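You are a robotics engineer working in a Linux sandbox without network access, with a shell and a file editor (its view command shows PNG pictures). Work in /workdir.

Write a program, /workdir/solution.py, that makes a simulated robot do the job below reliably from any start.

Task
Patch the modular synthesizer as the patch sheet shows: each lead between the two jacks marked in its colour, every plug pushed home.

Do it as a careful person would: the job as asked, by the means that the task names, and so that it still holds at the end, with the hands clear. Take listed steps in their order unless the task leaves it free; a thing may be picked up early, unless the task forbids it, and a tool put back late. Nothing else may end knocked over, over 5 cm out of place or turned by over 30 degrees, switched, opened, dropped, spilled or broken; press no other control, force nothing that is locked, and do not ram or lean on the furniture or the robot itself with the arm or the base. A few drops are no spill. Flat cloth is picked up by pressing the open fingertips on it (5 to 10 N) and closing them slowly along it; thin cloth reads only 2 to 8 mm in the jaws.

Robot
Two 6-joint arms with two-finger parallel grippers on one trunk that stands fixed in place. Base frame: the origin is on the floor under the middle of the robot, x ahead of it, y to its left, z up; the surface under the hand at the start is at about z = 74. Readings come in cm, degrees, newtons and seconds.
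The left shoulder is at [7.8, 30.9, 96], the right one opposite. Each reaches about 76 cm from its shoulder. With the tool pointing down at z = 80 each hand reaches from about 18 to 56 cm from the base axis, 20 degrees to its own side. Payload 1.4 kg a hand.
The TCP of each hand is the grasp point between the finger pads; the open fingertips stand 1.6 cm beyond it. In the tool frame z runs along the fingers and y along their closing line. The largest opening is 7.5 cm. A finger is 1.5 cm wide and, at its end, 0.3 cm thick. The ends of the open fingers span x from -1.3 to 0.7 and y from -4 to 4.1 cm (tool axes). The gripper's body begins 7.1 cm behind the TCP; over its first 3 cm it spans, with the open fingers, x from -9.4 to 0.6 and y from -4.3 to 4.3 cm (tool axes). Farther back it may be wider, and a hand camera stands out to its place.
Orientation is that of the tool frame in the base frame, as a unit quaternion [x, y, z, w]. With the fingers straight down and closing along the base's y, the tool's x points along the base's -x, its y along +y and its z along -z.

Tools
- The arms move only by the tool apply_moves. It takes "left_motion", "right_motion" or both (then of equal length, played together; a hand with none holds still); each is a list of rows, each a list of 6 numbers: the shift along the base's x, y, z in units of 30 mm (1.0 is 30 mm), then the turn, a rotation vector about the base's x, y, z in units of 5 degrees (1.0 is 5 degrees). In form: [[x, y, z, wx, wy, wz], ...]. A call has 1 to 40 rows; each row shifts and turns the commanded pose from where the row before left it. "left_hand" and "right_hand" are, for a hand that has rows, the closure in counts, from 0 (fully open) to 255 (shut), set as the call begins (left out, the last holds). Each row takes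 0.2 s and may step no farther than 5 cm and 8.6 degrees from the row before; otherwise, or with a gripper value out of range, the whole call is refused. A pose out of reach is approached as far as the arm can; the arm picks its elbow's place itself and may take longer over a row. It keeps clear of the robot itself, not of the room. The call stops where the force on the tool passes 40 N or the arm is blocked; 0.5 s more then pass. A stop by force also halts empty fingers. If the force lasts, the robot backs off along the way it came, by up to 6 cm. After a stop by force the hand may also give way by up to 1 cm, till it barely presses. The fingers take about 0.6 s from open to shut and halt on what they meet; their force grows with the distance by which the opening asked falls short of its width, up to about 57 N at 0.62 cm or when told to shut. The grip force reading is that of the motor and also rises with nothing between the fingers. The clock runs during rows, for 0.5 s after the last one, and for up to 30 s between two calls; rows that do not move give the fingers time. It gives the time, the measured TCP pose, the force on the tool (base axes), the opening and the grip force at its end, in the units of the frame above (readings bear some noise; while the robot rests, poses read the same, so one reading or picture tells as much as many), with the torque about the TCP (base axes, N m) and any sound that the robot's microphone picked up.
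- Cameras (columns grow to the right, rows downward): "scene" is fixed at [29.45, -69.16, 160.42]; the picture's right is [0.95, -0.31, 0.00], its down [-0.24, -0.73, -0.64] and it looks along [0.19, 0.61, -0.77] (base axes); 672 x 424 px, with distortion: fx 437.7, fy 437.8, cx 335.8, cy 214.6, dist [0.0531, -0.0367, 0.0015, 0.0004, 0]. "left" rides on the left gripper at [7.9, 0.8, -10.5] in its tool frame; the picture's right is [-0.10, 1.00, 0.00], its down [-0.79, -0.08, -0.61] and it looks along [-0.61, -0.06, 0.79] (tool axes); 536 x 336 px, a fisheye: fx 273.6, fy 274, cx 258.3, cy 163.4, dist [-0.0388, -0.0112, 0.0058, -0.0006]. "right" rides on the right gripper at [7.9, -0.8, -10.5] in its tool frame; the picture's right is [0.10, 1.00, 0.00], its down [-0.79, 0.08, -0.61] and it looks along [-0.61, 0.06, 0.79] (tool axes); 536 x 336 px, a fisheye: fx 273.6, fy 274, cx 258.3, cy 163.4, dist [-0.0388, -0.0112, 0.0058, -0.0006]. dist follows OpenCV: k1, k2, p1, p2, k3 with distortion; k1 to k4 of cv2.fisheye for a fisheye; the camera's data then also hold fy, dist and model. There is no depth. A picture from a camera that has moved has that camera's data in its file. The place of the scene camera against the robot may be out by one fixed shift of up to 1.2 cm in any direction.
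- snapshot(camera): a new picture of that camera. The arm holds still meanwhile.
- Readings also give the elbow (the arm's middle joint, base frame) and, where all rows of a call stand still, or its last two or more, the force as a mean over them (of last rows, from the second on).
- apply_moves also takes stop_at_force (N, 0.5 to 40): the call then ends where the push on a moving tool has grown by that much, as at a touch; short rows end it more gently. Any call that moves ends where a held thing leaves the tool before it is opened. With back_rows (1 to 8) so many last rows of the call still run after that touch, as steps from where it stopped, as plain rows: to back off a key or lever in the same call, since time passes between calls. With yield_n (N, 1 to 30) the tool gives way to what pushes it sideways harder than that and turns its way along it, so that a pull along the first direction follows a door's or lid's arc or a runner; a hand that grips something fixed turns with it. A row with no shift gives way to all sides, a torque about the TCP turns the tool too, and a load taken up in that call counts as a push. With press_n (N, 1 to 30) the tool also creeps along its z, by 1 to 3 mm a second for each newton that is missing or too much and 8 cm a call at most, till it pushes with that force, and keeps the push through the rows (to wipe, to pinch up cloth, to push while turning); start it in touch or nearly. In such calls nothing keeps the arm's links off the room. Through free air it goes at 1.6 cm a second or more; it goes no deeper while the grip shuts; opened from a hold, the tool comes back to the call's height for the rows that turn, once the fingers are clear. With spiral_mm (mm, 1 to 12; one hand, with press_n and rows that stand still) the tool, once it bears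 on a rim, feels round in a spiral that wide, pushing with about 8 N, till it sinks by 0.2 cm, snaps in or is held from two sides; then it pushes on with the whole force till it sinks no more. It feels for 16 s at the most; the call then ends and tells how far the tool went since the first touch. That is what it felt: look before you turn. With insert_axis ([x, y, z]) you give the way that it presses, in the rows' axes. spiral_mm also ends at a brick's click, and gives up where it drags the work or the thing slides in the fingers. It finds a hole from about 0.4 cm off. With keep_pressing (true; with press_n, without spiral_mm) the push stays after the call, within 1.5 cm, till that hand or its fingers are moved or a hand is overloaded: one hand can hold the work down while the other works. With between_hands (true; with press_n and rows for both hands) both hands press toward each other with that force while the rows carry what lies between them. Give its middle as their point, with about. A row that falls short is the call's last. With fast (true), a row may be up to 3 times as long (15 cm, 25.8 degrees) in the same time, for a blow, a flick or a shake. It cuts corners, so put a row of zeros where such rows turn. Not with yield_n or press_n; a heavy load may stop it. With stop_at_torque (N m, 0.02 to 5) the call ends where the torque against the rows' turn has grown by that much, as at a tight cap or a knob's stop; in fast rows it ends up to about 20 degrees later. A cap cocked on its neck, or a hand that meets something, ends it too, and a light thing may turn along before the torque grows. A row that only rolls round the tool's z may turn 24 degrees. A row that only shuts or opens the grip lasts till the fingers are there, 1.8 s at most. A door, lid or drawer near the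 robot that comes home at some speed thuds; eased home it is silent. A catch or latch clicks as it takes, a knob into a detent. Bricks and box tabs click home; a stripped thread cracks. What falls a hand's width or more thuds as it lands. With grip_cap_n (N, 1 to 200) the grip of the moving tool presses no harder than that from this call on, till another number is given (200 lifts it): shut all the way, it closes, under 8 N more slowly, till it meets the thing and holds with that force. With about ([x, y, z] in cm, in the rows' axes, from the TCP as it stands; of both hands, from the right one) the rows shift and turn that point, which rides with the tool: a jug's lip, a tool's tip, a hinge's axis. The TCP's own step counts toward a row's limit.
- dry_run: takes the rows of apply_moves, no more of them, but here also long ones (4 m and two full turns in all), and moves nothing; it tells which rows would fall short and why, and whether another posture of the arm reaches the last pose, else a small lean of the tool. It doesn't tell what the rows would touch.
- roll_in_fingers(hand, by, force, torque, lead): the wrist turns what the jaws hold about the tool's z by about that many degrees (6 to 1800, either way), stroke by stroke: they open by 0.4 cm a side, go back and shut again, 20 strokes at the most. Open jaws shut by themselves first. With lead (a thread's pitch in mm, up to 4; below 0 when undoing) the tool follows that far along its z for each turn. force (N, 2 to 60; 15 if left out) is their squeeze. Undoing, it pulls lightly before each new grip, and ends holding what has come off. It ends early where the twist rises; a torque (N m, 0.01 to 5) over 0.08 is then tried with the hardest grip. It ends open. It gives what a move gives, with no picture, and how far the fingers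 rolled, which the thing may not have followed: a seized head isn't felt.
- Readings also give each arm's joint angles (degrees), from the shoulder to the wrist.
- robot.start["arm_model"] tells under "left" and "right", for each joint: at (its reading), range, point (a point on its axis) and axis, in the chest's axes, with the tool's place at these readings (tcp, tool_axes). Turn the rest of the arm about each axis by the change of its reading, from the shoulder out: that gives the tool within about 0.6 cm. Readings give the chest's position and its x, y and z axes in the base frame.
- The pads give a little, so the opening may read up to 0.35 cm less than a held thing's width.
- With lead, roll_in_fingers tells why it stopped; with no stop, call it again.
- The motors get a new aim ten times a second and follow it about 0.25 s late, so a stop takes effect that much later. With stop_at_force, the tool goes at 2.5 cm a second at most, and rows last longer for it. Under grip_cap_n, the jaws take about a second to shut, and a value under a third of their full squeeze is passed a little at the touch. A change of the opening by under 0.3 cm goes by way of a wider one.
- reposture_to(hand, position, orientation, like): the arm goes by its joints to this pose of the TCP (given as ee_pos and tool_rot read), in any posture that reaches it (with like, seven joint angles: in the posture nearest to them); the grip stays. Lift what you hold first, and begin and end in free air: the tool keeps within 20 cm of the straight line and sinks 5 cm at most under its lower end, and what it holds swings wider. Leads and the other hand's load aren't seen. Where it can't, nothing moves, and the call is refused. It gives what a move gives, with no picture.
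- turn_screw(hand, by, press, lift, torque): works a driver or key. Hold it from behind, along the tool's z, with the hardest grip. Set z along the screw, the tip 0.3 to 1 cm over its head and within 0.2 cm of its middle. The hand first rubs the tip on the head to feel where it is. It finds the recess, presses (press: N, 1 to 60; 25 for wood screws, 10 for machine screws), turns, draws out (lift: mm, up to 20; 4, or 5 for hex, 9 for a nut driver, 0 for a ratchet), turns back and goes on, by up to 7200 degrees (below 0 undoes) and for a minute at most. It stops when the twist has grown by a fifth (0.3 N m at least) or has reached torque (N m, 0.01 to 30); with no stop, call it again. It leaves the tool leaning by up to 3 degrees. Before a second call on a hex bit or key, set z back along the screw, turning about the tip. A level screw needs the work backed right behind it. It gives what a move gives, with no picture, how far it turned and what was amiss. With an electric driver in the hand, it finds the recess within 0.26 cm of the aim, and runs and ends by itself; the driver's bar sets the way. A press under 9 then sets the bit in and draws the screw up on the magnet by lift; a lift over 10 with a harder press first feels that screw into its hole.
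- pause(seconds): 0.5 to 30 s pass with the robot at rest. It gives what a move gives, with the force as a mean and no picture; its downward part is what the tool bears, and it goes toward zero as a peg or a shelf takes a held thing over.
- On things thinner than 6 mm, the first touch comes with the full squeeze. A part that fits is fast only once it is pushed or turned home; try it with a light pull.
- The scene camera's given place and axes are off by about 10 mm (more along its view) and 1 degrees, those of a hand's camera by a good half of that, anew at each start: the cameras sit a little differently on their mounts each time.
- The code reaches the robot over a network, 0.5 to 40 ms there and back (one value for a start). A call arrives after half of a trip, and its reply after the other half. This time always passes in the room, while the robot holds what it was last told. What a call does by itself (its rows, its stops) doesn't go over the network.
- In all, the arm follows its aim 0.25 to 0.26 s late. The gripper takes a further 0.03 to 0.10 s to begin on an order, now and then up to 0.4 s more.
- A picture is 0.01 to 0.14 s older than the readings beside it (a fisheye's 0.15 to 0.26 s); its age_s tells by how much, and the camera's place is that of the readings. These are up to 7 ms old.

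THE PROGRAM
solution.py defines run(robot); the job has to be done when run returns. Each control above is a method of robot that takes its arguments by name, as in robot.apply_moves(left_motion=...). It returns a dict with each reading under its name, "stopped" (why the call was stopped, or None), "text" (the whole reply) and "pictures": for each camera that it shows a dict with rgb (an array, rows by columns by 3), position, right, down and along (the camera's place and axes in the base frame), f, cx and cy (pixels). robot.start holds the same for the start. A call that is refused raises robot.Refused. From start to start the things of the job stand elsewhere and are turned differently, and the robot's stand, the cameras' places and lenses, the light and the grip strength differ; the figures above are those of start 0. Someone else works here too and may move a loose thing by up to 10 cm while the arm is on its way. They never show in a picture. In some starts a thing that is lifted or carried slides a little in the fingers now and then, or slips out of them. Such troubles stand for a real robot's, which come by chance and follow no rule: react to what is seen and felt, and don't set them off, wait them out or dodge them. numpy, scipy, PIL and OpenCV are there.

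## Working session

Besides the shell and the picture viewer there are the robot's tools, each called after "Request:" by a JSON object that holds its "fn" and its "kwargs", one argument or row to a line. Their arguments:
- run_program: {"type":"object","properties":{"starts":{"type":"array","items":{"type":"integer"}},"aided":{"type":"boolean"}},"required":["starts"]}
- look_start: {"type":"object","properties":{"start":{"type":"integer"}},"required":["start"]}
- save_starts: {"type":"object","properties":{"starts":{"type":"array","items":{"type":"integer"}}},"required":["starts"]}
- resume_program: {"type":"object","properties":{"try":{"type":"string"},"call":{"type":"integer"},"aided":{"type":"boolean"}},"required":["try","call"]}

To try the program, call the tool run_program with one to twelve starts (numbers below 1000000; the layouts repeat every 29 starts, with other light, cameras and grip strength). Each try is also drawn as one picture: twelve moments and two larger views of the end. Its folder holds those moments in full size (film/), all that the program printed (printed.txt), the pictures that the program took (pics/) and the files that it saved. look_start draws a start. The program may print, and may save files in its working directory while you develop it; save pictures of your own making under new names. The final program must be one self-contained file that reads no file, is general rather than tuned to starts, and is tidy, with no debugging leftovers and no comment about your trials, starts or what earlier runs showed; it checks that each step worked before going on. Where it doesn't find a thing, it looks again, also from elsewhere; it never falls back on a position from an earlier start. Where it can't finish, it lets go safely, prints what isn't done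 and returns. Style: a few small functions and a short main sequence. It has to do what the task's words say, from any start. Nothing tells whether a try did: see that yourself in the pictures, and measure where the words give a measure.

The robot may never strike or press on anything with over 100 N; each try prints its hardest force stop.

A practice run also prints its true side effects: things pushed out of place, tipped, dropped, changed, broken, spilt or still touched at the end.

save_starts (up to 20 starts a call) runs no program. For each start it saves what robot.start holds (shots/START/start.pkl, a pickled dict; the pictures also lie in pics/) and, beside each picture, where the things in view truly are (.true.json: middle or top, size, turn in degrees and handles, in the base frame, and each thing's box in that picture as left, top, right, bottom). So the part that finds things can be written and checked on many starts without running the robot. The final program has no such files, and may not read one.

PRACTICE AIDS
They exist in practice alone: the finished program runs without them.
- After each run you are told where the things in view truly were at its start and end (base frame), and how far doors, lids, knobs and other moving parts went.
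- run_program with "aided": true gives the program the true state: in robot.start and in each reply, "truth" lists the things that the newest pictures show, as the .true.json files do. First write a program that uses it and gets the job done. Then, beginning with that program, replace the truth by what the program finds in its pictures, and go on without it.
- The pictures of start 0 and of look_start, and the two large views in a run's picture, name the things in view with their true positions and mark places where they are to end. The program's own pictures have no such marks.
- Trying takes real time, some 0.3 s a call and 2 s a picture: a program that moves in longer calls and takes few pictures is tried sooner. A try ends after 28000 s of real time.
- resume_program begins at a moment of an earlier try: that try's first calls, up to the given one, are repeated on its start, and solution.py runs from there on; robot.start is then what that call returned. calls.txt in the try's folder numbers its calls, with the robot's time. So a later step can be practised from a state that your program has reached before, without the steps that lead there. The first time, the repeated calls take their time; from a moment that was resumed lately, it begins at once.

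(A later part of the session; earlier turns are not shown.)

```bash
cd /workdir && cat src/3_plugs.py src/4_arm.py
```

```text
# ---------------------------------------------------------------- the plugs

def plug_pattern(angle, step):
    """Weights that add up to 1 on a barrel lying at this heading, and to less on any other shape."""
    x, y = np.meshgrid(*[np.arange(-3, 3.001, step)] * 2)
    along, across = apply(turn(0, 0, -angle), np.stack([x, y, 0 * x], -1)).transpose(2, 0, 1)[:2]
    across = np.abs(across)
    parts = ((1.0, (np.abs(along) < 1.4) & (across < 0.55)), (0.3, (np.abs(along + 2.3) < 0.5) & (across < 0.2)),
             (-1.0, (np.abs(along) < 2.4) & (np.abs(across - 1.3) < 0.3)), (-0.6, (np.abs(along - 2.5) < 0.5) & (across < 0.8)))
    return sum(weight * part / part.sum() for weight, part in parts).astype(np.float32) / 1.3


def spot_plugs(view, colour, panel, step=0.15):
    """The rough poses of the plugs of a colour that lie flat in a view, off the synthesizer, the clearest first."""
    x, y = np.meshgrid(np.arange(-30, 22, step) + panel[0, 3], np.arange(-32, 32, step) + view.eye[1])
    places = np.stack([x, y, 0 * x + MAT + RADIUS], -1)
    flat = cv2.remap(view.tint(colour), view.project(places).astype(np.float32), None, cv2.INTER_LINEAR)
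    eye, ends = apply(inv(panel), view.eye), apply(inv(panel), places)
    crossing = eye + (ends - eye) * (eye[2] / (eye[2] - ends[..., 2:]))
    flat[(np.abs(crossing[..., 0]) < CASE_HALF_WIDTH) & (crossing[..., 1] > -3)] = 0
    angles = np.arange(-180, 180, 10)
    scores = np.array([cv2.filter2D(flat, -1, plug_pattern(angle, step)) for angle in angles])
    best, plugs = scores.max(0), []
    while best.max() > 0.65 and len(plugs) < 2:
        row, column = np.unravel_index(best.argmax(), best.shape)
        plugs.append(shift(*places[row, column]) @ turn(0, 0, angles[scores[:, row, column].argmax()]) @ shift(-BARREL / 2, 0, 0))
        dbg("spot", colour, best.max(), places[row, column], heading(plugs[-1][:, 0]))  #DBG
        cv2.line(best, *(np.int32((apply(plugs[-1], (x, 0, 0)) - places[0, 0])[:2] / step).tolist() for x in (-1.5, 4.5)), 0, round(2.4 / step))
    return plugs


def barrel_outline(view, plug):
    """Points of the barrel (plug axes) that make its outline in a view, and the outline's direction."""
    eye = apply(inv(plug), view.eye)
    facing, limb = np.arctan2(eye[2], eye[1]), np.arccos(min(RADIUS / norm(eye[1:]), 1))
    rear = 2 * np.pi - limb if eye[0] < 0 else -limb
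    parts = [np.linspace(start, end, count + 2)[1:-1] for start, end, count in (
        ((0, -limb), (BARREL, -limb), 9), ((BARREL, -limb), (BARREL, limb), 13),
        ((BARREL, limb), (0, limb), 9), ((0, limb), (0, rear), 15))]
    parts = [np.c_[x, RADIUS * np.cos(facing + angle), RADIUS * np.sin(facing + angle)] for x, angle in map(np.transpose, parts)]
    return np.vstack(parts), np.vstack([np.gradient(part, axis=0) for part in parts])


def centre_plug(view, tint, plug, reach):
    """Shift a plug across the line of sight, by up to the reach, onto the best patch of its colour."""
    outline = view.project(apply(plug, barrel_outline(view, plug)[0]))
    middle = apply(plug, (BARREL / 2, 0, 0))
    pixel, size = view.project(middle), view.focal[0] / norm(middle - view.eye)
    half, reach = int(np.abs(outline - pixel).max() + 0.6 * size), int(reach * size) + 1
    inside = cv2.fillConvexPoly(np.zeros((2 * half + 1,) * 2, np.uint8), cv2.convexHull(np.int32(outline - pixel + half + 0.5)), 1)
    gap = cv2.distanceTransform(1 - inside, cv2.DIST_L2, 3)
    around = (gap > 1) & (gap < 0.4 * size)
    patch = cv2.getRectSubPix(tint, (2 * (half + reach) + 1,) * 2, pixel.tolist())
    score = cv2.matchTemplate(patch, np.float32(inside / inside.sum() - around / around.sum()), cv2.TM_CCORR)
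    score -= 0.1 * ((np.indices(score.shape) - reach) ** 2).sum(0) / reach ** 2
    found = pixel + np.array(np.unravel_index(score.argmax(), score.shape))[::-1] - reach
    return shift(*view.eye + view.rays(found) * norm(middle - view.eye) - middle) @ plug, score.max()


def fit_plug(view, colour, expected, spread, reach, tilts=(0,)):
    """Fit a plug's pose to its outline. Gives the pose and the share of the outline that fits."""
    image, tint = view.rgb - 0.7 * view.rgb.mean(2, keepdims=True), view.tint(colour)
    plug, score = max((centre_plug(view, tint, expected @ turn(0, tilt, 0), reach) for tilt in tilts), key=lambda fit: fit[1])
    for reach in (4, 3, 2, 1.5):
        points, along = barrel_outline(view, plug)
        pixels = view.project(apply(plug, points))
        normals = normals_of(view.project(apply(plug, points + 0.01 * along)) - pixels)
        normals *= np.sign(((pixels - pixels.mean(0)) * normals).sum())
        edges, contrast = find_edges(image, pixels, normals, reach, tint)
        boot = view.project(apply(plug, np.linspace((-0.3, 0, 0), (BOOT - 0.5, 0, 0), 12)))
        size = view.focal[0] / norm(plug[:3, 3] - view.eye)
        free = (points[:, 0] > 0) | (norm(pixels[:, None] - boot, axis=2).min(1) > 0.45 * size)
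        spacing = norm(view.project(apply(plug, points + along)) - pixels, axis=1)
        weight, scale = ramp(contrast, 2, 8) * free * np.sqrt(ramp(spacing, 0, 2)), reach / 4
        plug, misfit = adjust(plug, lambda pose: np.r_[
            weight * ((view.project(apply(pose, points)) - edges) * normals).sum(1),
            scale * deviation(pose, expected, spread)], scale)
    good = (contrast > 5) & free & (np.abs(misfit[:-6]) < weight)
    view.fit = (view.project(apply(plug, points)), edges, weight, misfit, score)  #DBG
    return plug, spacing[good].sum() / spacing[free].sum() * (score > 0.2)



# ---------------------------------------------------------------- the arms

class Arm:
    """One arm, steered by its joints so that their friction can be allowed for.

    The tool truly is at its reading, moved by an error that the sight of the panel tells.
    """

    def __init__(self, robot, side):
        self.robot, self.side, start = robot, side, robot.start
        model, chest = start["arm_model"][side], frame(np.transpose(start["chest axes"]), start["chest position"])
        self.zero, self.limits, points, axes = (np.array(model[key], float)[JOINTS] for key in ("at", "range", "point", "axis"))
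        self.points, self.axes = apply(chest, points), axes / norm(axes, axis=1, keepdims=True) @ chest[:3, :3].T
        self.home = chest @ frame(Rotation.from_matrix(np.transpose(model["tool_axes"])).as_matrix(), model["tcp"])
        self.outward, self.error = 1 if side == "left" else -1, np.eye(4)
        self.read(start)
        self.aim, self.lags = self.joints, np.array([-DRAG, DRAG])
        self.pictures = [start["pictures"][side]]
        axes = Rotation.from_matrix(np.transpose([self.pictures[0][key] for key in ("right", "down", "along")]))
        self.mount = inv(self.reading) @ frame(axes.as_matrix(), self.pictures[0]["position"])

    @property
    def pose(self):
        return self.reading @ self.error

    def read(self, reply):
        self.reading = frame(Rotation.from_quat(reply[self.side + "_tool_rot"]).as_matrix(), reply[self.side + "_ee_pos"])
        self.joints = np.array(reply[self.side + "_joint angles"], float)[JOINTS]
        self.width, self.force = reply[self.side + "_width"], np.array(reply[self.side + "_wrist_force"])

    def chain(self, joints):
        """The tool's pose as it would be read, and the joints' axes and a point on each, at these angles."""
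        link, axes, points = np.eye(4), [], []
        for axis, point, angle in zip(self.axes, self.points, np.radians(joints - self.zero)):
            axes.append(link[:3, :3] @ axis)
            points.append(apply(link, point))
            rotation = cv2.Rodrigues(axis * angle)[0]
            link = link @ frame(rotation, point - rotation @ point)
        return link @ self.home, np.array(axes), np.array(points)

    def solve(self, pose, margin=1.5):
        """The joint angles that reach a pose, or None."""
        pose = pose @ inv(self.error)
        joints = np.array([heading(pose[:3, 3] - self.points[0]) * self.axes[0, 2], 30, 70, 40, 90, 0])
        for _ in range(30):
            tool, axes, points = self.chain(joints)
            miss = np.r_[pose[:3, 3] - tool[:3, 3], 20 * np.radians(rotation_vector(pose @ inv(tool)))]
            if norm(miss) < 0.003:
                return joints
            jacobian = np.c_[np.cross(axes, tool[:3, 3] - points), 20 * axes].T
            step = np.degrees(np.linalg.solve(jacobian.T @ jacobian + np.eye(6), jacobian.T @ miss))
            joints = np.clip(joints + step * min(1, 25 / np.abs(step).max()), self.limits[:, 0] + margin, self.limits[:, 1] - margin)
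        return None

    def reaches(self, *poses):
        return all(self.solve(pose, margin=5) is not None for pose in poses)

    def rows(self, start, end, pace):
        """Rows that turn the joints evenly from one aim to another, by at most the pace (cm) each."""
        count = 1
        while True:
            poses = [self.chain(joints)[0] for joints in np.linspace(start, end, count + 1)]
            rows = np.array([np.r_[(after - before)[:3, 3] / 3, rotation_vector(after @ inv(before)) / 5]
                             for before, after in zip(poses, poses[1:])])
            excess = max(norm(rows[:, :3], axis=1).max(), norm(rows[:, 3:], axis=1).max()) * 3 / pace
            if excess <= 1:
                return rows.tolist()
            count = int(np.ceil(count * excess))

    def send(self, rows, aim, opening=None):
        """Play rows that end at an aim, and let the arm come to rest. Gives the text of the reply."""
        hand = {} if opening is None else {self.side + "_hand": int(np.clip(round(255 - opening * 34.2), 0, 255))}
        rows = rows + [[0] * 6] * 2
        for first in range(0, len(rows), 40):
            reply = self.robot.apply_moves(**{self.side + "_motion": rows[first:first + 40]}, **hand)
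            self.read(reply)
            if reply["stopped"] or "out of reach" in reply["text"]:
                self.aim = self.joints
                raise Trouble(f"the {self.side} arm was held up")
        self.aim = aim
        return reply["text"]

    def move(self, *poses, pace=3.5, opening=None):
        """Go through the poses, aiming each joint beyond its goal by as much as it will trail."""
        rows, aim, joints = [], self.aim, self.joints
        for pose in poses:
            goal = self.solve(pose)
            if goal is None:
                raise Trouble(f"the {self.side} arm cannot reach {pose[:3, 3].round()}")
            way = np.sign(goal - joints) * (np.abs(goal - joints) > 0.03)
            lag = np.where(way == 0, aim - joints, np.where(way > 0, self.lags[1], self.lags[0]))
            target = np.clip(goal + lag, self.limits[:, 0] + 0.5, self.limits[:, 1] - 0.5)
            if len(poses) == 1:
                rows, aim = self.rows(aim, target - goal + joints, 4.5), target - goal + joints
            rows += self.rows(aim, target, pace)
            before = joints  #DBG
            aim, joints = target, goal
        self.send(rows, aim, opening)
        dbg("  move", self.side, len(rows), self.pose[:3, 3], "err", (self.pose - poses[-1])[:3, 3], rotation_vector(self.pose @ inv(poses[-1])), "dq", goal - before, "qerr", self.joints - goal, "F", self.force, "w", self.width, step=(self.side, pace, goal - before, aim - self.joints, self.joints - goal))  #DBG

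    def press(self, joints, point, force):
        """Aim as far beyond these joint angles as makes a force at a point. Gives the text of the reply."""
        _, axes, points = self.chain(joints)
        aim = joints + np.degrees(np.cross(axes, (point - points) / 100) @ force / STIFFNESS)
        aim = np.clip(aim, self.limits[:, 0] + 0.5, self.limits[:, 1] - 0.5)
        return self.send(self.rows(self.aim, aim, 1.5), aim)

    def relax(self):
        self.send(self.rows(self.aim, self.joints, 3), self.joints)

    def grip(self, opening):
        self.send([[0] * 6] * 2, self.aim, opening)

    def look(self):
        picture = self.robot.snapshot(camera=self.side)["pictures"][self.side]
        if self.width > 7.2:
            self.pictures.append(picture)
        return View(picture, self.pose @ self.mount)
```

```bash
cd /workdir && cat src/5_bench.py src/6_job.py src/dbg.py build.py
```

```text
# ---------------------------------------------------------------- the bench

def hand_points(opening):
    """Points on the hull of the hand and its camera (tool axes)."""
    corners = [(0.7, 1.6), (-0.4, 1.6), (-1.8, 0), (-4, -2.2), (-6, -3.7), (-9.4, -4.5), (-9.4, -18), (0.7, -18), (0.7, -7), (0.7, 1.6)]
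    x, z = np.vstack([np.linspace(start, end, 8) for start, end in zip(corners, corners[1:])]).T
    y = np.where(z < -4.4, 4.3, opening / 2 + np.interp(z, [-4, -2, 0, 1.6], [1.97, 1.1, 0.52, 0.3]))
    camera = list(product((7, 10), (-2, 2), (-12.5, -10)))
    return np.vstack([np.c_[x, side * y, z] for side in (-1, -0.5, 0, 0.5, 1)] + [camera])


class Bench:
    """The two arms and the synthesizer between them. Only one arm is over the table's middle at a time."""

    def __init__(self, robot):
        self.left, self.right = self.arms = Arm(robot, "left"), Arm(robot, "right")
        self.busy, self.panel, self.level = self.right, None, None
        self.plugged = {}

    def park(self, arm):
        arm.move(tool_at((25, 52 * arm.outward, 100), 5, 25 * arm.outward), pace=4.5)

    def take(self, arm):
        if arm is not self.busy:
            self.park(self.busy)
        self.busy = arm
        return arm

    def set_panel(self, seen, tcp):
        """Fix where the panel stands, from how it looks from a hand whose place is read better than its tilt."""
        level = seen @ inv(board_at((0, 0, 0), PANEL_SLOPE, 0))
        turned = turn(0, 0, heading(level[:, 0]))
        x, y, _ = tcp - apply(turned @ inv(level), tcp)
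        self.level = shift(x, y, 0) @ turned
        self.panel = self.level @ board_at((0, 0, PANEL_HEIGHT), PANEL_SLOPE, 0)

    def correct(self, arm, view, seen):
        """Correct an arm's pose and its view by where the panel was seen, if that is credible."""
        correction = self.panel @ inv(seen)
        error = inv(arm.reading) @ correction @ arm.pose
        dbg("  error", arm.side, error[:3, 3], rotation_vector(error))  #DBG
        if norm(error[:3, 3]) < 3 and norm(rotation_vector(error)) < 11:
            arm.error, view.pose, view.located = error, correction @ view.pose, True

    def look(self, arm):
        view = arm.look()
        seen, count = PANEL.fit(view, self.panel, 1.5)
        dbg("  marks", count)  #DBG
        if count >= 10:
            self.correct(arm, view, seen)
        return view

    def look_at(self, ahead, aside):
        """Look down at a place on the table, given from the middle of the panel's lower row, with a hand that can."""
        for pitch, arm in product((10, 15, 20, 25, 30), (self.busy, *self.arms)):
            pose = tool_at(apply(self.level, (ahead - 23 * np.tan(np.radians(pitch + 18)), aside, 99)), pitch)
            if arm.reaches(pose):
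                self.take(arm).move(pose, opening=7.5)
                return self.look(arm)
        return None

    def socket(self, jack, depth, roll=0):
        """The pose of a plug whose tip is so deep in a jack."""
        return self.panel @ shift(*JACKS[jack]) @ turn(0, 0, 90) @ turn(0, 90, 0) @ turn(roll, 0, 0) @ shift(depth - TIP, 0, 0)

    def clearance(self, tool, opening):
        """How far the hand is from the synthesizer's case and from what stands on its panel."""
        points = apply(tool, hand_points(opening))
        (x, y, z), ahead = apply(inv(self.panel), points).T, apply(inv(self.level), points)[:, 0]
        case = np.max([np.abs(x) - CASE_HALF_WIDTH, z - 0.3, -3 - ahead, ahead - 18], axis=0)
        plugs = np.max([np.abs(x) - 17, np.abs(z - 2.5) - 2.5, np.abs(y - 6) - 7], axis=0)
        return min(case.min(), plugs.min())


def survey(bench, arm):
    """Find the camera's true place on a hand, and the panel from there."""
    middle = 12 if bench.panel is None else bench.panel[1, 3]
    for x, aside, pitch in ((28, 0, 10), (22, 14, 5), (33, 4, 15), (20, 6, 5), (30, 26, 10), (26, 36, 10)):
        y = arm.outward * (max(arm.outward * middle, -2) + aside)
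        bench.take(arm).move(tool_at((x, y, 99), pitch), opening=7.5)
        arm.look()
        mount = fit_mount(arm.pictures, arm.mount)
        if mount is None:
            continue
        view = View(arm.pictures[-1], arm.pose @ mount)
        seen, count = PANEL.search(view)
        dbg("survey", arm.side, count, seen[:3, 3])  #DBG
        if count >= 22:
            if bench.panel is None:
                bench.set_panel(seen, arm.pose[:3, 3])
            bench.correct(arm, view, seen)
        if view.located:
            arm.mount = mount
            return
    raise Trouble(f"the {arm.side} hand does not find the panel")


def read_patch(bench):
    """Read the sheet that stands behind the synthesizer."""
    arm = bench.take(bench.left)
    for ahead, aside, pitch in ((7, 3, 48), (5, 10, 52), (10, 14, 55), (8, -6, 55), (3, 20, 42), (12, 6, 42)):
        pose = tool_at(apply(bench.level, (ahead, aside, 107)), pitch)
        if arm.reaches(pose):
            arm.move(pose)
            patch = read_sheet(arm.look())
            if patch:
                return patch
    raise Trouble("the patch sheet cannot be read")


# ---------------------------------------------------------------- the job

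def grasp_pose(pitch, along=-0.1, below=0.85):
    """The tool on a plug, with the fingertips so far below its axis."""
    return tool_at((along, 0, 1.6 * np.cos(np.radians(pitch)) + 0.7 * np.sin(np.radians(pitch)) - below), pitch)


PICK_PITCH, PICK_OPENING, LOOSE = 48, 3.2, 2.4
PUSH_GRASP = grasp_pose(66, 0.1, 0.7)


def approach(roll):
    """The poses by which the hand comes down on a lying plug (plug axes)."""
    grasp = grasp_pose(PICK_PITCH, below=0.85 - abs(roll) / 60)
    return [turn(roll, 0, 0) @ pose for pose in (tool_at((-6, 0, 10), 30), tool_at((-2, 0, 5.5), 40), shift(0, 0, 1.8) @ grasp, grasp)]


def find_plugs(bench, colour, count, side):
    """Look for so many loose plugs of a colour, first on the side (1 left, -1 right) where they should be."""
    best = []
    for ahead, aside in ((6, 31 * side), (0, 22 * side), (12, 40 * side), (-4, 0), (6, -31 * side)):
        view = bench.look_at(ahead, aside)
        if view is None:
            continue
        best = max(best, spot_plugs(view, colour, bench.panel)[:count], key=len)
        dbg("lookout", colour, bench.busy.side, len(best), v=view)  #DBG
        if len(best) == count:
            break
    if not best:
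        raise Trouble(f"no loose {colour} plug is to be seen")
    return best


def plan(bench, plug, jacks):
    """The arm, jack, and rolls about the plug's axis at the pick and at the jack, that suit a plug best."""
    options = []
    for arm in bench.arms:
        picks = (roll for roll in sorted(range(-20, 21, 5), key=abs)
                 if min(bench.clearance(plug @ pose, PICK_OPENING) for pose in approach(roll)) > 0.3
                 and arm.reaches(*(plug @ pose for pose in approach(roll)[::3])))
        pick_roll = next(picks, None)
        if pick_roll is None:
            continue
        for rank, jack in enumerate(sorted(jacks, key=lambda jack: norm(bench.socket(jack, 0)[:3, 3] - plug[:3, 3]))):
            rolls = (roll for roll in range(0, -61 * arm.outward, -5 * arm.outward)
                     if arm.reaches(*(bench.socket(jack, depth, roll) @ grasp for depth, grasp in (
                         (1, grasp_pose(PICK_PITCH - 2)), (-10, grasp_pose(PICK_PITCH - 2)), (3, PUSH_GRASP)))))
            roll = next(rolls, None)
            if roll is not None:
                options.append((abs(roll) + 2 * abs(pick_roll) + 60 * rank + 4 * (arm is not bench.busy), arm, jack, pick_roll, roll))
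    dbg("plan", [(cost, arm.side, jack, a, b) for cost, arm, jack, a, b in options])  #DBG
    if not options:
        raise Trouble("the plug lies where it cannot be taken")
    return min(options, key=lambda option: option[0])[1:]


def pick(bench, arm, colour, plug, roll):
    """Come down on a plug by sight and grasp it. Gives its pose in the hand."""
    poses = approach(roll)
    arm.move(shift(0, 0, 9) @ plug @ poses[0], plug @ poses[0], opening=PICK_OPENING)
    for pose, spread in zip(poses[1:], (1.5, 0.8, 0.5)):
        view = bench.look(arm)
        plug, share = fit_plug(view, colour, plug, np.array([spread, spread, spread, 1, 2, 5 * spread]), spread + 0.3)
        dbg("plug", share, plug[:3, 3], rotation_vector(plug), v=view, plug=plug, tool=arm.pose)  #DBG
        if share < 0.55:
            raise Trouble(f"the {colour} plug is not where it was")
        arm.move(plug @ pose, pace=2)
    arm.grip(0)
    if not 1.0 < arm.width < 1.6:
        raise Trouble(f"the fingers missed the {colour} plug")
    return inv(poses[-1]) @ turn(roll, 0, 0)


def watch_plug(bench, arm, colour, held):
    """See anew how the hand stands to the panel and how the plug sits in it."""
    view = bench.look(arm)
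    plug, share = fit_plug(view, colour, arm.pose @ held, np.array([0.3, 0.05, 0.3, 1, 8, 1]), 0.5, range(-12, 13, 4))
    grasp = inv(plug) @ arm.pose  #DBG
    dbg("held", share, view.located, arm.width, grasp[:3, 3], np.degrees(np.arcsin(grasp[0, [2, 1]])), v=view, tool=arm.pose, held=held, plug=plug)  #DBG
    if share < 0.45 or not view.located:
        raise Trouble(f"the {colour} plug or the panel is not clearly seen")
    return inv(arm.pose) @ plug


def insert(bench, arm, colour, jack, roll, held):
    """Carry the plug over and guide its tip into the jack. Gives its pose there."""
    lifted = shift(0, 0, 5) @ arm.pose
    arm.move(lifted, pace=2)
    arm.move(shift(-5, 0, 95 - lifted[2, 3]) @ lifted @ turn(0, 10, 0), bench.socket(jack, -10, roll) @ inv(held), pace=2.5)
    probes = iter([(0, 0), (0, 0), (0, 0.2), (0, -0.2), (0.2, 0), (-0.2, 0), (0, 0.4), (0, -0.4)])
    probe, depth = next(probes), -10
    for _ in range(36):
        held = watch_plug(bench, arm, colour, held)
        tip = apply(inv(bench.socket(jack, 0, roll)) @ arm.pose @ held, (TIP, 0, 0)) - (TIP, 0, 0)
        dbg("tip", depth, tip, probe)  #DBG
        if depth > 0 and tip[0] > 0.7:
            return arm.pose @ held
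        if depth > 0:
            probe, depth = next(probes, None), -0.7
            if probe is None:
                break
        elif tip[0] > -1.2 and norm(tip[1:] - probe) < 0.2:
            depth = 1.4
        else:
            depth = min(0.4 * tip[0], -0.6) if tip[0] < -2.8 else -0.6
        arm.move(bench.socket(jack, depth, roll) @ shift(0, *probe) @ inv(held), pace=1)
    raise Trouble(f"the {colour} plug does not find its jack")


def push_home(bench, arm, colour, jack, roll, plug):
    """Take the plug more from behind, so that the hand clears the knobs, and push until it snaps in."""
    arm.relax()
    arm.grip(LOOSE)
    arm.move(plug @ PUSH_GRASP, pace=1.5)
    bench.look(arm)  #DBG
    arm.grip(0)
    if not 1.0 < arm.width < 1.6:
        raise Trouble(f"the {colour} plug did not stay in its jack")
    joints, snapped = arm.joints, False
    for force in (18, 26, 32, 38, 44):
        snapped = "snap" in arm.press(joints, apply(bench.panel, JACKS[jack]), -force * bench.panel[:3, 2])
        dbg("push", force, snapped, (inv(bench.socket(jack, 0, roll)) @ arm.pose @ inv(PUSH_GRASP))[:3, 3], rotation_vector(inv(bench.socket(jack, 0, roll)) @ arm.pose @ inv(PUSH_GRASP)), arm.force, arm.aim - arm.joints)  #DBG
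        if snapped:
            break
    arm.relax()
    arm.grip(LOOSE)
    away = arm.pose @ inv(PUSH_GRASP)
    arm.move(away @ shift(-2, 0, 2) @ PUSH_GRASP, away @ shift(-13, 0, 4) @ PUSH_GRASP, pace=2.5)
    if not snapped:
        raise Trouble(f"the {colour} plug did not snap in")


def patch_lead(bench, colour, jacks, side):
    for _ in range(5):
        empty = [jack for jack in jacks if jack not in bench.plugged]
        if not empty:
            return
        try:
            plugs = find_plugs(bench, colour, len(empty), side)
            plug = min(plugs, key=lambda plug: abs(apply(inv(bench.level), plug[:3, 3])[1]))
            arm, jack, pick_roll, roll = plan(bench, plug, empty)
            held = pick(bench, bench.take(arm), colour, plug, pick_roll)
            push_home(bench, arm, colour, jack, roll, insert(bench, arm, colour, jack, roll, held))
            bench.plugged[jack] = colour
            dbg("HOME", colour, jack)  #DBG
        except Trouble as trouble:
            print(trouble)
            dbg("TROUBLE", trouble)  #DBG
            arm = bench.busy
            arm.grip(LOOSE)
            arm.move(shift(-4, 0, max(98 - arm.pose[2, 3], 0)) @ arm.pose)


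def run(robot):
    bench = Bench(robot)
    survey(bench, bench.left)
    patch = read_patch(bench)
    dbg("patch", patch, bench.panel[:3, 3], heading(bench.level[:, 0]))  #DBG
    survey(bench, bench.right)
    places = {}
    for side in (-1, 1):
        view = bench.look_at(6, 31 * side)
        for colour in patch:
            for plug in spot_plugs(view, colour, bench.panel):
                places[colour] = apply(inv(bench.level), plug[:3, 3])[1]
    dbg("places", places)  #DBG
    for colour in sorted(patch, key=lambda colour: (JACKS[patch[colour], 1].min(), abs(places.get(colour, 99)))):
        patch_lead(bench, colour, patch[colour], 1 if places.get(colour, 1) > 0 else -1)
    bench.park(bench.busy)
    print(len(bench.plugged), "plugs are home")


# ---- development logging and replay
import pickle as _pk, time as _tm, glob as _gl, os as _os, traceback as _tb
_LOG = []; _OUT = [None]; _N = [0]; _REC = []
REPLAY = eval(_os.environ.get('REPLAY', 'None'))
def dbg(*a, **keep):
    f = lambda x: np.array2string(np.asarray(x), precision=2, suppress_small=True, max_line_width=200) if isinstance(x, np.ndarray) else ('%.2f' % x if isinstance(x, (float, np.floating)) else str(x))
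    print('[%d]' % _N[0], *map(f, a), file=_OUT[0], flush=True)
    if keep:
        _LOG.append((a[0], _N[0], {k: (dict(pose=v.pose, call=v.pic.get('call', 0), cam=v.pic.get('cam')) if isinstance(v, View) else v) for k, v in keep.items()}))
_vi = View.__init__
def _vinit(self, picture, *a, **k):
    _vi(self, picture, *a, **k); self.pic = picture
View.__init__ = _vinit
def _slim(r):
    return {**r, 'pictures': {c: {**p, 'rgb': cv2.imencode('.png', np.asarray(p['rgb'], np.uint8))[1]} for c, p in r['pictures'].items()}}
def _full(r):
    return {**r, 'pictures': {c: {**p, 'rgb': cv2.imdecode(p['rgb'], 1)} for c, p in r['pictures'].items()}}
def load_run(d):
    return _pk.load(open(d + '/log.pkl', 'rb')), _pk.load(open(d + '/rec.pkl', 'rb'))
def view_of(rec, v):
    return View(_full(rec[v['call']][2])['pictures'][v['cam']], v['pose'])
class EndOfReplay(BaseException): pass
class _Rec:
    def __init__(s, r):
        s._r = r; s._old = _pk.load(open(REPLAY[0] + '/rec.pkl', 'rb'))[:REPLAY[1] + 1] if REPLAY else []
        s.start = _full(s._old[0][2]) if REPLAY else r.start; s.Refused = r.Refused if r else ValueError
        for c, p in s.start['pictures'].items(): p.update(call=0, cam=c)
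        _REC.append(('start', {}, _slim(s.start))); s._warned = False
    def __getattr__(s, k):
        def call(**kw):
            _N[0] += 1
            if _N[0] < len(s._old):
                ok, okw, r = s._old[_N[0]]; r = _full(r)
                same = ok == k and okw.keys() == kw.keys() and all(np.shape(okw[x]) == np.shape(kw[x]) and (okw[x] == kw[x] or np.allclose(okw[x], kw[x], atol=.02)) for x in kw)
                if not same and not s._warned: dbg('  !! REPLAY DIVERGES', k, ok); s._warned = True
                if ok != k: raise EndOfReplay()
            elif s._r is None: raise EndOfReplay()
            else: r = getattr(s._r, k)(**kw)
            for c, p in r['pictures'].items(): p.update(call=_N[0], cam=c)
            _REC.append((k, kw, _slim(r)))
            extra = [l for l in r['text'].split('\n') if not l.startswith(('left_', 'right_', 'clock', 'chest', 'left joints', 'right joints', 'taken', 'stops so far'))]
            if extra or r.get('stopped'): dbg('  !!', k, r.get('stopped'), extra)
            if r.get('truth'): _LOG.append(('truth', _N[0], r['truth']))
            return r
        return call
if 'run' in globals():
    _run = run
    def run(robot):
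        _OUT[0] = open('dbg.txt', 'w'); t = _tm.time()
        try: _run(_Rec(robot))
        finally:
            print('real time %.0f s, cpu %.0f s' % (_tm.time() - t, _tm.process_time())); _pk.dump(_LOG, open('log.pkl', 'wb')); _pk.dump(_REC, open('rec.pkl', 'wb'))
"""build.py [dev|final|extra.py] [run_dir call]"""
import glob,sys
src=''.join(open(f).read() for f in sorted(glob.glob('/workdir/src/[0-9]*.py')))
mode=sys.argv[1] if len(sys.argv)>1 else 'dev'
dbg=open('/workdir/src/dbg.py').read()
open('/workdir/core.py','w').write(src+dbg)
if len(sys.argv)>2: dbg=dbg.replace("REPLAY = eval(_os.environ.get('REPLAY', 'None'))","REPLAY = ('/workdir/%s', %s)"%(sys.argv[2],sys.argv[3]))
if mode=='final': open('/workdir/solution.py','w').write(''.join(l for l in src.splitlines(True) if not l.rstrip().endswith('#DBG')).rstrip()+'\n')
elif mode=='dev': open('/workdir/solution.py','w').write(src+dbg)
else: open('/workdir/solution.py','w').write(src+open(mode).read()+dbg)
```

```bash
cd /workdir && ls runs | tail -30 && cat show.py tools.py t12.py t13.py t14.py t3.py t8.py
```

```text
003_start0
004_start0
005_start0
006_start0
007_start0
007_start1
007_start10
007_start13
007_start2
007_start3
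008_start0
009_start0
009_start1
009_start10
010_start0
011_start0
012_start0
013_start0
014_start0
015_start0
015_start1
015_start3
016_start0
016_start1
"""show.py dir from to [colour] [exclude regex]"""
import pickle,sys,re
d=sys.argv[1]; a,b=int(sys.argv[2]),int(sys.argv[3]); name=sys.argv[4] if len(sys.argv)>4 else None; ex=sys.argv[5] if len(sys.argv)>5 else 'XXX'
T={}
try:
    for l in pickle.load(open(d+'/log.pkl','rb')):
        if l[0]=='truth' and name: T[l[1]]=[(*t['centre'],round(t['yaw']+90),t['tilt']) for t in l[2] if t['name']==name+' plug']
except Exception as e: print(e)
last=None
for line in open(d+'/dbg.txt'):
    n=int(line[1:line.index(']')]) if line[0]=='[' else -1
    if not a<=n<=b or "None ['stops so far" in line: continue
    if ' dq ' in line: line=line[:line.index(' dq ')]+line[line.index(' F '):]
    if not re.search(ex,line): print(re.sub(r'\s+',' ',line.rstrip()).replace('[ ','[')[:200])
    if n in T and T[n]!=last: print('    TRUE',T[n]); last=T[n]
import cv2, numpy as np, sys, glob
def mont(files, out, cols=2, scale=1.0, crop=None):
    ims=[cv2.imread(f) if isinstance(f,str) else f for f in files]
    if crop: ims=[i[crop[1]:crop[3],crop[0]:crop[2]] for i in ims]
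    ims=[cv2.resize(i,None,fx=scale,fy=scale,interpolation=cv2.INTER_CUBIC if scale>1 else cv2.INTER_AREA) if scale!=1 else i for i in ims]
    h=max(i.shape[0] for i in ims); w=max(i.shape[1] for i in ims)
    rows=-(-len(ims)//cols); M=np.zeros((rows*h,cols*w,3),np.uint8)
    for k,i in enumerate(ims):
        i=i.copy()
        if isinstance(files[k],str): cv2.putText(i,files[k].split('/')[-1][:-4],(3,14),0,0.5,(0,255,255),1)
        M[k//cols*h:k//cols*h+i.shape[0],k%cols*w:k%cols*w+i.shape[1]]=i
    cv2.imwrite(out,M)
def fitpic(view, half=40, k=5, flip=False):
    px,ed,w,mis=view.fit[:4]; c=px.mean(0).round().astype(int)
    im=np.pad(view.rgb[:,:,::-1].astype(np.uint8),((400,400),(400,400),(0,0)))[c[1]+400-half:c[1]+400+half,c[0]+400-half:c[0]+400+half]
    im=cv2.resize(im,None,fx=k,fy=k,interpolation=cv2.INTER_CUBIC)
    f=lambda p: tuple(((p-c+half+.5)*k-.5).round().astype(int).tolist())
    for p,e,ww in zip(px,ed,w):
        cv2.circle(im,f(p),1,(255,255,255),-1)
        if ww>.3: cv2.circle(im,f(e),2,(255,255,0),1)
    return im
def shots(d, calls, out='tmp/m.png', cols=3, scale=1.0, crop=None, rec=None):
    """montage of the snapshots of a run by call number (a range takes all snapshots in it)"""
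    import pickle
    rec=rec or pickle.load(open(d+'/rec.pkl','rb')); ims=[]
    for n in calls:
        if rec[n][0]!='snapshot': continue
        im=cv2.imdecode(list(rec[n][2]['pictures'].values())[0]['rgb'],1)[:,:,::-1].copy()
        if crop: im=im[crop[1]:crop[3],crop[0]:crop[2]].copy()
        im=cv2.resize(im,None,fx=scale,fy=scale,interpolation=cv2.INTER_CUBIC if scale>1 else cv2.INTER_AREA)
        cv2.putText(im,str(n),(3,14),0,0.5,(255,255,0),1); ims.append(im)
    mont(ims,out,cols)
from t3 import *
from tools import *
import core
core.dbg=lambda *a,**k:None
def helds(d):
    log,rec=load_run(d); out=[]; col=None
    names={int(l[1:l.index(']')]):l.split()[2] for l in open(d+'/dbg.txt') if ' lookout ' in l}
    for name,n,k in log:
        if name in('held','plug'): out.append((name,n,names[max(m for m in names if m<=n)],k))
    return rec,out
if __name__=='__main__':
    d=sys.argv[1]; want=list(map(int,sys.argv[2:])); rec,H=helds(d); ims=[]
    for name,n,col,k in H:
        if n in want and name=='held':
            v=view_of(rec,k['v']); p,sh=fit_plug(v,col,k['tool']@k['held'],np.array([0.3, 0.05, 0.3, 1, 8, 1]), 0.5, range(-12, 13, 4))
            im=fitpic(v,32,6); cv2.putText(im,str(n),(3,14),0,0.5,(255,255,0),1); ims.append(im)
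    mont(ims,'tmp/m.png',4)
from t3 import *
from core import _full
import core,re
core.dbg=lambda *a,**k:None
def collect(d):
    log,rec=load_run(d); r=R(); r.start=_full(rec[0][2]); b=Bench(r); txt=open(d+'/dbg.txt').read()
    D={'left':[],'right':[]}; done=set(); prev={a.side:a.joints for a in b.arms}; way={a.side:np.zeros(6) for a in b.arms}; lastq={}
    for n,(k,kw,rep) in enumerate(rec):
        if k=='apply_moves':
            for a in b.arms:
                a.read(rep); dq=a.joints-prev[a.side]; way[a.side]=np.where(abs(dq)>.15,np.sign(dq),way[a.side]); prev[a.side]=a.joints
        if k!='snapshot': continue
        a=b.left if kw['camera']=='left' else b.right; pic=_full(rep)['pictures'][a.side]
        if a.side not in done: a.pictures.append(pic); a.mount=fit_mount(a.pictures,a.mount); done.add(a.side)
        if a.side in lastq and abs(a.joints-lastq[a.side]).max()<1.5: continue
        v=View(pic,a.pose@a.mount)
        if b.panel is None: seen,c=PANEL.search(v); b.set_panel(seen,a.pose[:3,3])
        seen,c=PANEL.fit(v,b.panel,4)
        if c<12 and a.pose[2,3]>95: seen,c=PANEL.search(v)
        if c>=12:
            b.correct(a,v,seen)
            if v.located: D[a.side].append((n,c,a.joints,way[a.side],a.pose,a.reading,a.width)); lastq[a.side]=a.joints
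    return b,D
if __name__=='__main__':
    for d in sys.argv[1:]:
        b,D=collect(d); 
        for a in b.arms: a.robot=None; a.pictures=None
        pickle.dump((b,D),open(d+'/loc.pkl','wb')); print(d,{k:len(v) for k,v in D.items()})
from t3 import *
def grav(a,q):
    T,ax,pt=a.chain(q); c=apply(T,(-3,0,-11)); 
    g=np.array([0,0,-1.]); t=np.cross(ax,(c-pt)/100)@g*10
    t[:3]+=np.cross(ax[:3],((pt[2]+pt[3])/2-pt[:3])/100)@g*12
    t[:2]+=np.cross(ax[:2],((pt[1]+pt[2])/2-pt[:2])/100)@g*12
    return t
for d in sys.argv[1:]:
  b,D=pickle.load(open(d+'/loc.pkl','rb'))
  for a in b.arms:
    X=D[a.side]; G=[grav(a,x[2]) for x in X]
    for name,use in (('off',[0]),('off+base',[0,1]),('+tool',[0,1,4]),('+grav',[0,1,2]),('+back',[0,1,3]),('all',[0,1,2,3,4])):
        def res(p):
            P=np.zeros((5,6)); P[use]=p.reshape(-1,6); out=[]
            for x,g in zip(X,G):
                T=shift(*b.panel[:3,3])@shift(*P[1,:3])@turn(*P[1,3:])@shift(*-b.panel[:3,3])@a.chain(x[2]+P[0]+P[2]*g+P[3]*x[3])[0]@shift(*P[4,:3])@turn(*P[4,3:])
                out.append(np.r_[(x[4]-T)[:3,3],rotation_vector(x[4]@inv(T))*.3])
            return np.r_[np.ravel(out),p*.03]
        f=least_squares(res,np.zeros(6*len(use)),loss='soft_l1',f_scale=.1); r=f.fun[:6*len(X)].reshape(-1,6)
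        print(d[-6:],a.side,len(X),name,'rms',r[:,:3].std(0).round(2),(r[:,3:].std(0)/.3).round(2),f.x.reshape(-1,6).round(1).tolist() if name in('off','all','off+base') else '')
from core import *
import pickle,sys
class R: pass
def arm(i,side='left'):
    r=R(); r.start=pickle.load(open(f'shots/{i%29}/start.pkl','rb')); return Arm(r,side)
def plot(series,out,W=1400,H=150):
    M=np.full((H*len(series),W,3),255,np.uint8)
    for k,ss in enumerate(series):
        lo=min(s.min() for s in ss); hi=max(s.max() for s in ss)
        for s,c in zip(ss,((0,0,255),(255,0,0),(0,160,0))):
            P=np.c_[np.linspace(40,W-10,len(s)),k*H+H-8-(s-lo)/(hi-lo)*(H-16)].astype(np.int32); cv2.polylines(M,[P],False,c,1,cv2.LINE_AA)
            for p in P: cv2.circle(M,tuple(p.tolist()),2,c,-1)
        cv2.putText(M,'%.1f'%(hi-lo),(2,k*H+14),0,.45,(0,0,0))
    cv2.imwrite(out,M)
if __name__=='__main__':
  for i in (0,1):
    rec=pickle.load(open(f'runs/009_start{i}/log.pkl','rb'))[-1][2]['rec']; A=arm(i)
    aim,q1,q2=(np.array([r[k] for r in rec]) for k in('aim','q1','q2'))
    print('creep',(q2-q1)[::5].round(2)); print([r['n'] for r in rec])
    P0=rec[0]['panel']; true=np.array([A.solve(P0@inv(r['panel'])@r['pose'],0) for r in rec])
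    plot([(aim[:,j],q2[:,j],true[:,j]) for j in range(6)],f'tmp/p{i}.png')
from t3 import *
import json,glob
def layout(i):
    P={}
    for f in glob.glob(f'shots/{i%29}/pics/*.true.json'):
        for t in json.load(open(f))['things']:
            if t['name'].endswith('plug'): P[(t['name'].split()[0],tuple(t['centre']))]=t['yaw']+90
    return P
if __name__=='__main__':
  for i in range(29):
    P=layout(i); s=''
    for c in ('green','red','yellow','blue','orange','purple'):
        q=sorted([(k[1][1],k[1][0],y) for k,y in P.items() if k[0]==c],reverse=True)
        s+=' %s:'%c[0]+','.join('(%.0f %.0f %.0f)'%(x,y,a) for y,x,a in q[:1])+('' if len(q)==2 else '!')
    print(i,s)
```

View /workdir/start0/pics/000_scene.png

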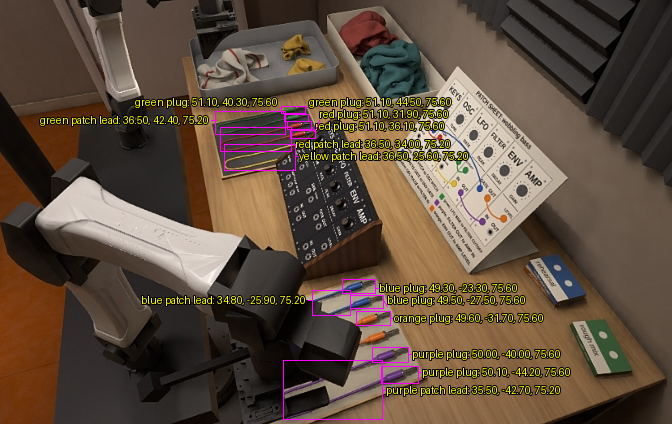

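```bash
cd /workdir && ls runs/016_start0 runs/016_start0/film && grep -E "TROUBLE|HOME|plan|lookout" runs/016_start0/dbg.txt | cut -c1-170 && echo && grep -E "TROUBLE|HOME|plan|lookout" runs/016_start1/dbg.txt | cut -c1-170
```

```text
runs/016_start0:
calls.txt
dbg.txt
film
film.png
loc.pkl
log.pkl
pics
printed.txt
rec.pkl
solution.py

runs/016_start0/film:
00_0s.png
01_32s.png
02_60s.png
03_84s.png
04_108s.png
05_141s.png
06_198s.png
07_249s.png
08_316s.png
09_395s.png
10_489s.png
11_599s.png
[15] lookout yellow left 2
[15] plan [(20, 'left', np.int64(2), -10, 0), (90, 'left', np.int64(4), -10, -10)]
[47] HOME yellow 2
[49] lookout yellow left 1
[49] plan [(10, 'left', np.int64(4), 0, -10), (19, 'right', np.int64(4), 5, 5)]
[73] TROUBLE the yellow plug did not stay in its jack
[77] lookout yellow left 1
[77] plan [(9, 'right', np.int64(4), 0, 5)]
[80] TROUBLE the yellow plug is not where it was
[85] lookout yellow left 1
[85] plan [(9, 'right', np.int64(4), 0, 5)]
[88] TROUBLE the yellow plug is not where it was
[93] lookout yellow left 1
[93] plan [(9, 'right', np.int64(4), 0, 5)]
[96] TROUBLE the yellow plug is not where it was
[100] lookout purple right 2
[100] plan [(0, 'right', np.int64(6), 0, 0), (60, 'right', np.int64(5), 0, 0)]
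[135] HOME purple 6
[137] lookout purple right 1
[137] plan [(0, 'right', np.int64(5), 0, 0)]
[171] TROUBLE the purple plug did not stay in its jack
[175] lookout purple right 1
[175] plan [(0, 'right', np.int64(5), 0, 0)]
[180] TROUBLE the right arm was held up
[184] lookout purple right 1
[184] plan [(10, 'right', np.int64(5), -5, 0)]
[186] TROUBLE the purple plug is not where it was
[190] lookout purple right 1
[190] plan [(10, 'right', np.int64(5), -5, 0)]
[192] TROUBLE the purple plug is not where it was
[196] lookout blue right 2
[196] plan [(10, 'right', np.int64(13), 0, 10), (95, 'right', np.int64(9), 0, 35)]
[202] TROUBLE the blue plug is not where it was
[206] lookout blue right 2
[206] plan [(10, 'right', np.int64(13), 0, 10), (95, 'right', np.int64(9), 0, 35)]
[212] TROUBLE the blue plug is not where it was
[216] lookout blue right 2
[216] plan [(10, 'right', np.int64(13), 0, 10), (95, 'right', np.int64(9), 0, 35)]
[222] TROUBLE the blue plug is not where it was
[226] lookout blue right 2
[226] plan [(10, 'right', np.int64(13), 0, 10), (95, 'right', np.int64(9), 0, 35)]
[232] TROUBLE the blue plug is not where it was
[236] lookout blue right 2
[236] plan [(10, 'right', np.int64(13), 0, 10), (95, 'right', np.int64(9), 0, 35)]
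[242] TROUBLE the blue plug is not where it was
[247] lookout red left 2
[247] plan [(10, 'left', np.int64(8), 0, -10), (70, 'left', np.int64(10), 0, -10)]
[333] TROUBLE the red plug did not snap in
[337] lookout red left 2
[337] plan []
[337] TROUBLE the plug lies where it cannot be taken
[341] lookout red left 2
[341] plan []
[341] TROUBLE the plug lies where it cannot be taken
[345] lookout red left 2
[345] plan []
[345] TROUBLE the plug lies where it cannot be taken
[349] lookout red left 2
[349] plan []
[349] TROUBLE the plug lies where it cannot be taken
[354] lookout orange right 2
[354] plan [(5, 'right', np.int64(15), 0, 5), (70, 'right', np.int64(14), 0, 10)]
[398] HOME orange 15
[400] lookout orange right 1
[400] plan [(64, 'left', np.int64(14), -15, -30), (10, 'right', np.int64(14), 0, 10)]

[15] lookout yellow left 2
[15] plan [(40, 'left', np.int64(2), -20, 0), (100, 'left', np.int64(4), -20, 0)]
[47] HOME yellow 2
[49] lookout yellow left 1
[49] plan [(40, 'left', np.int64(4), -20, 0)]
[55] TROUBLE the yellow plug is not where it was
[59] lookout yellow left 1
[59] plan [(40, 'left', np.int64(4), -20, 0)]
[65] TROUBLE the yellow plug is not where it was
[69] lookout yellow left 1
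[69] plan [(40, 'left', np.int64(4), -20, 0)]
[75] TROUBLE the yellow plug is not where it was
[79] lookout yellow left 1
[79] plan [(40, 'left', np.int64(4), -20, 0)]
[85] TROUBLE the yellow plug is not where it was
[90] lookout purple right 2
[90] plan [(10, 'right', np.int64(6), 0, 10), (90, 'right', np.int64(5), 0, 30)]
```

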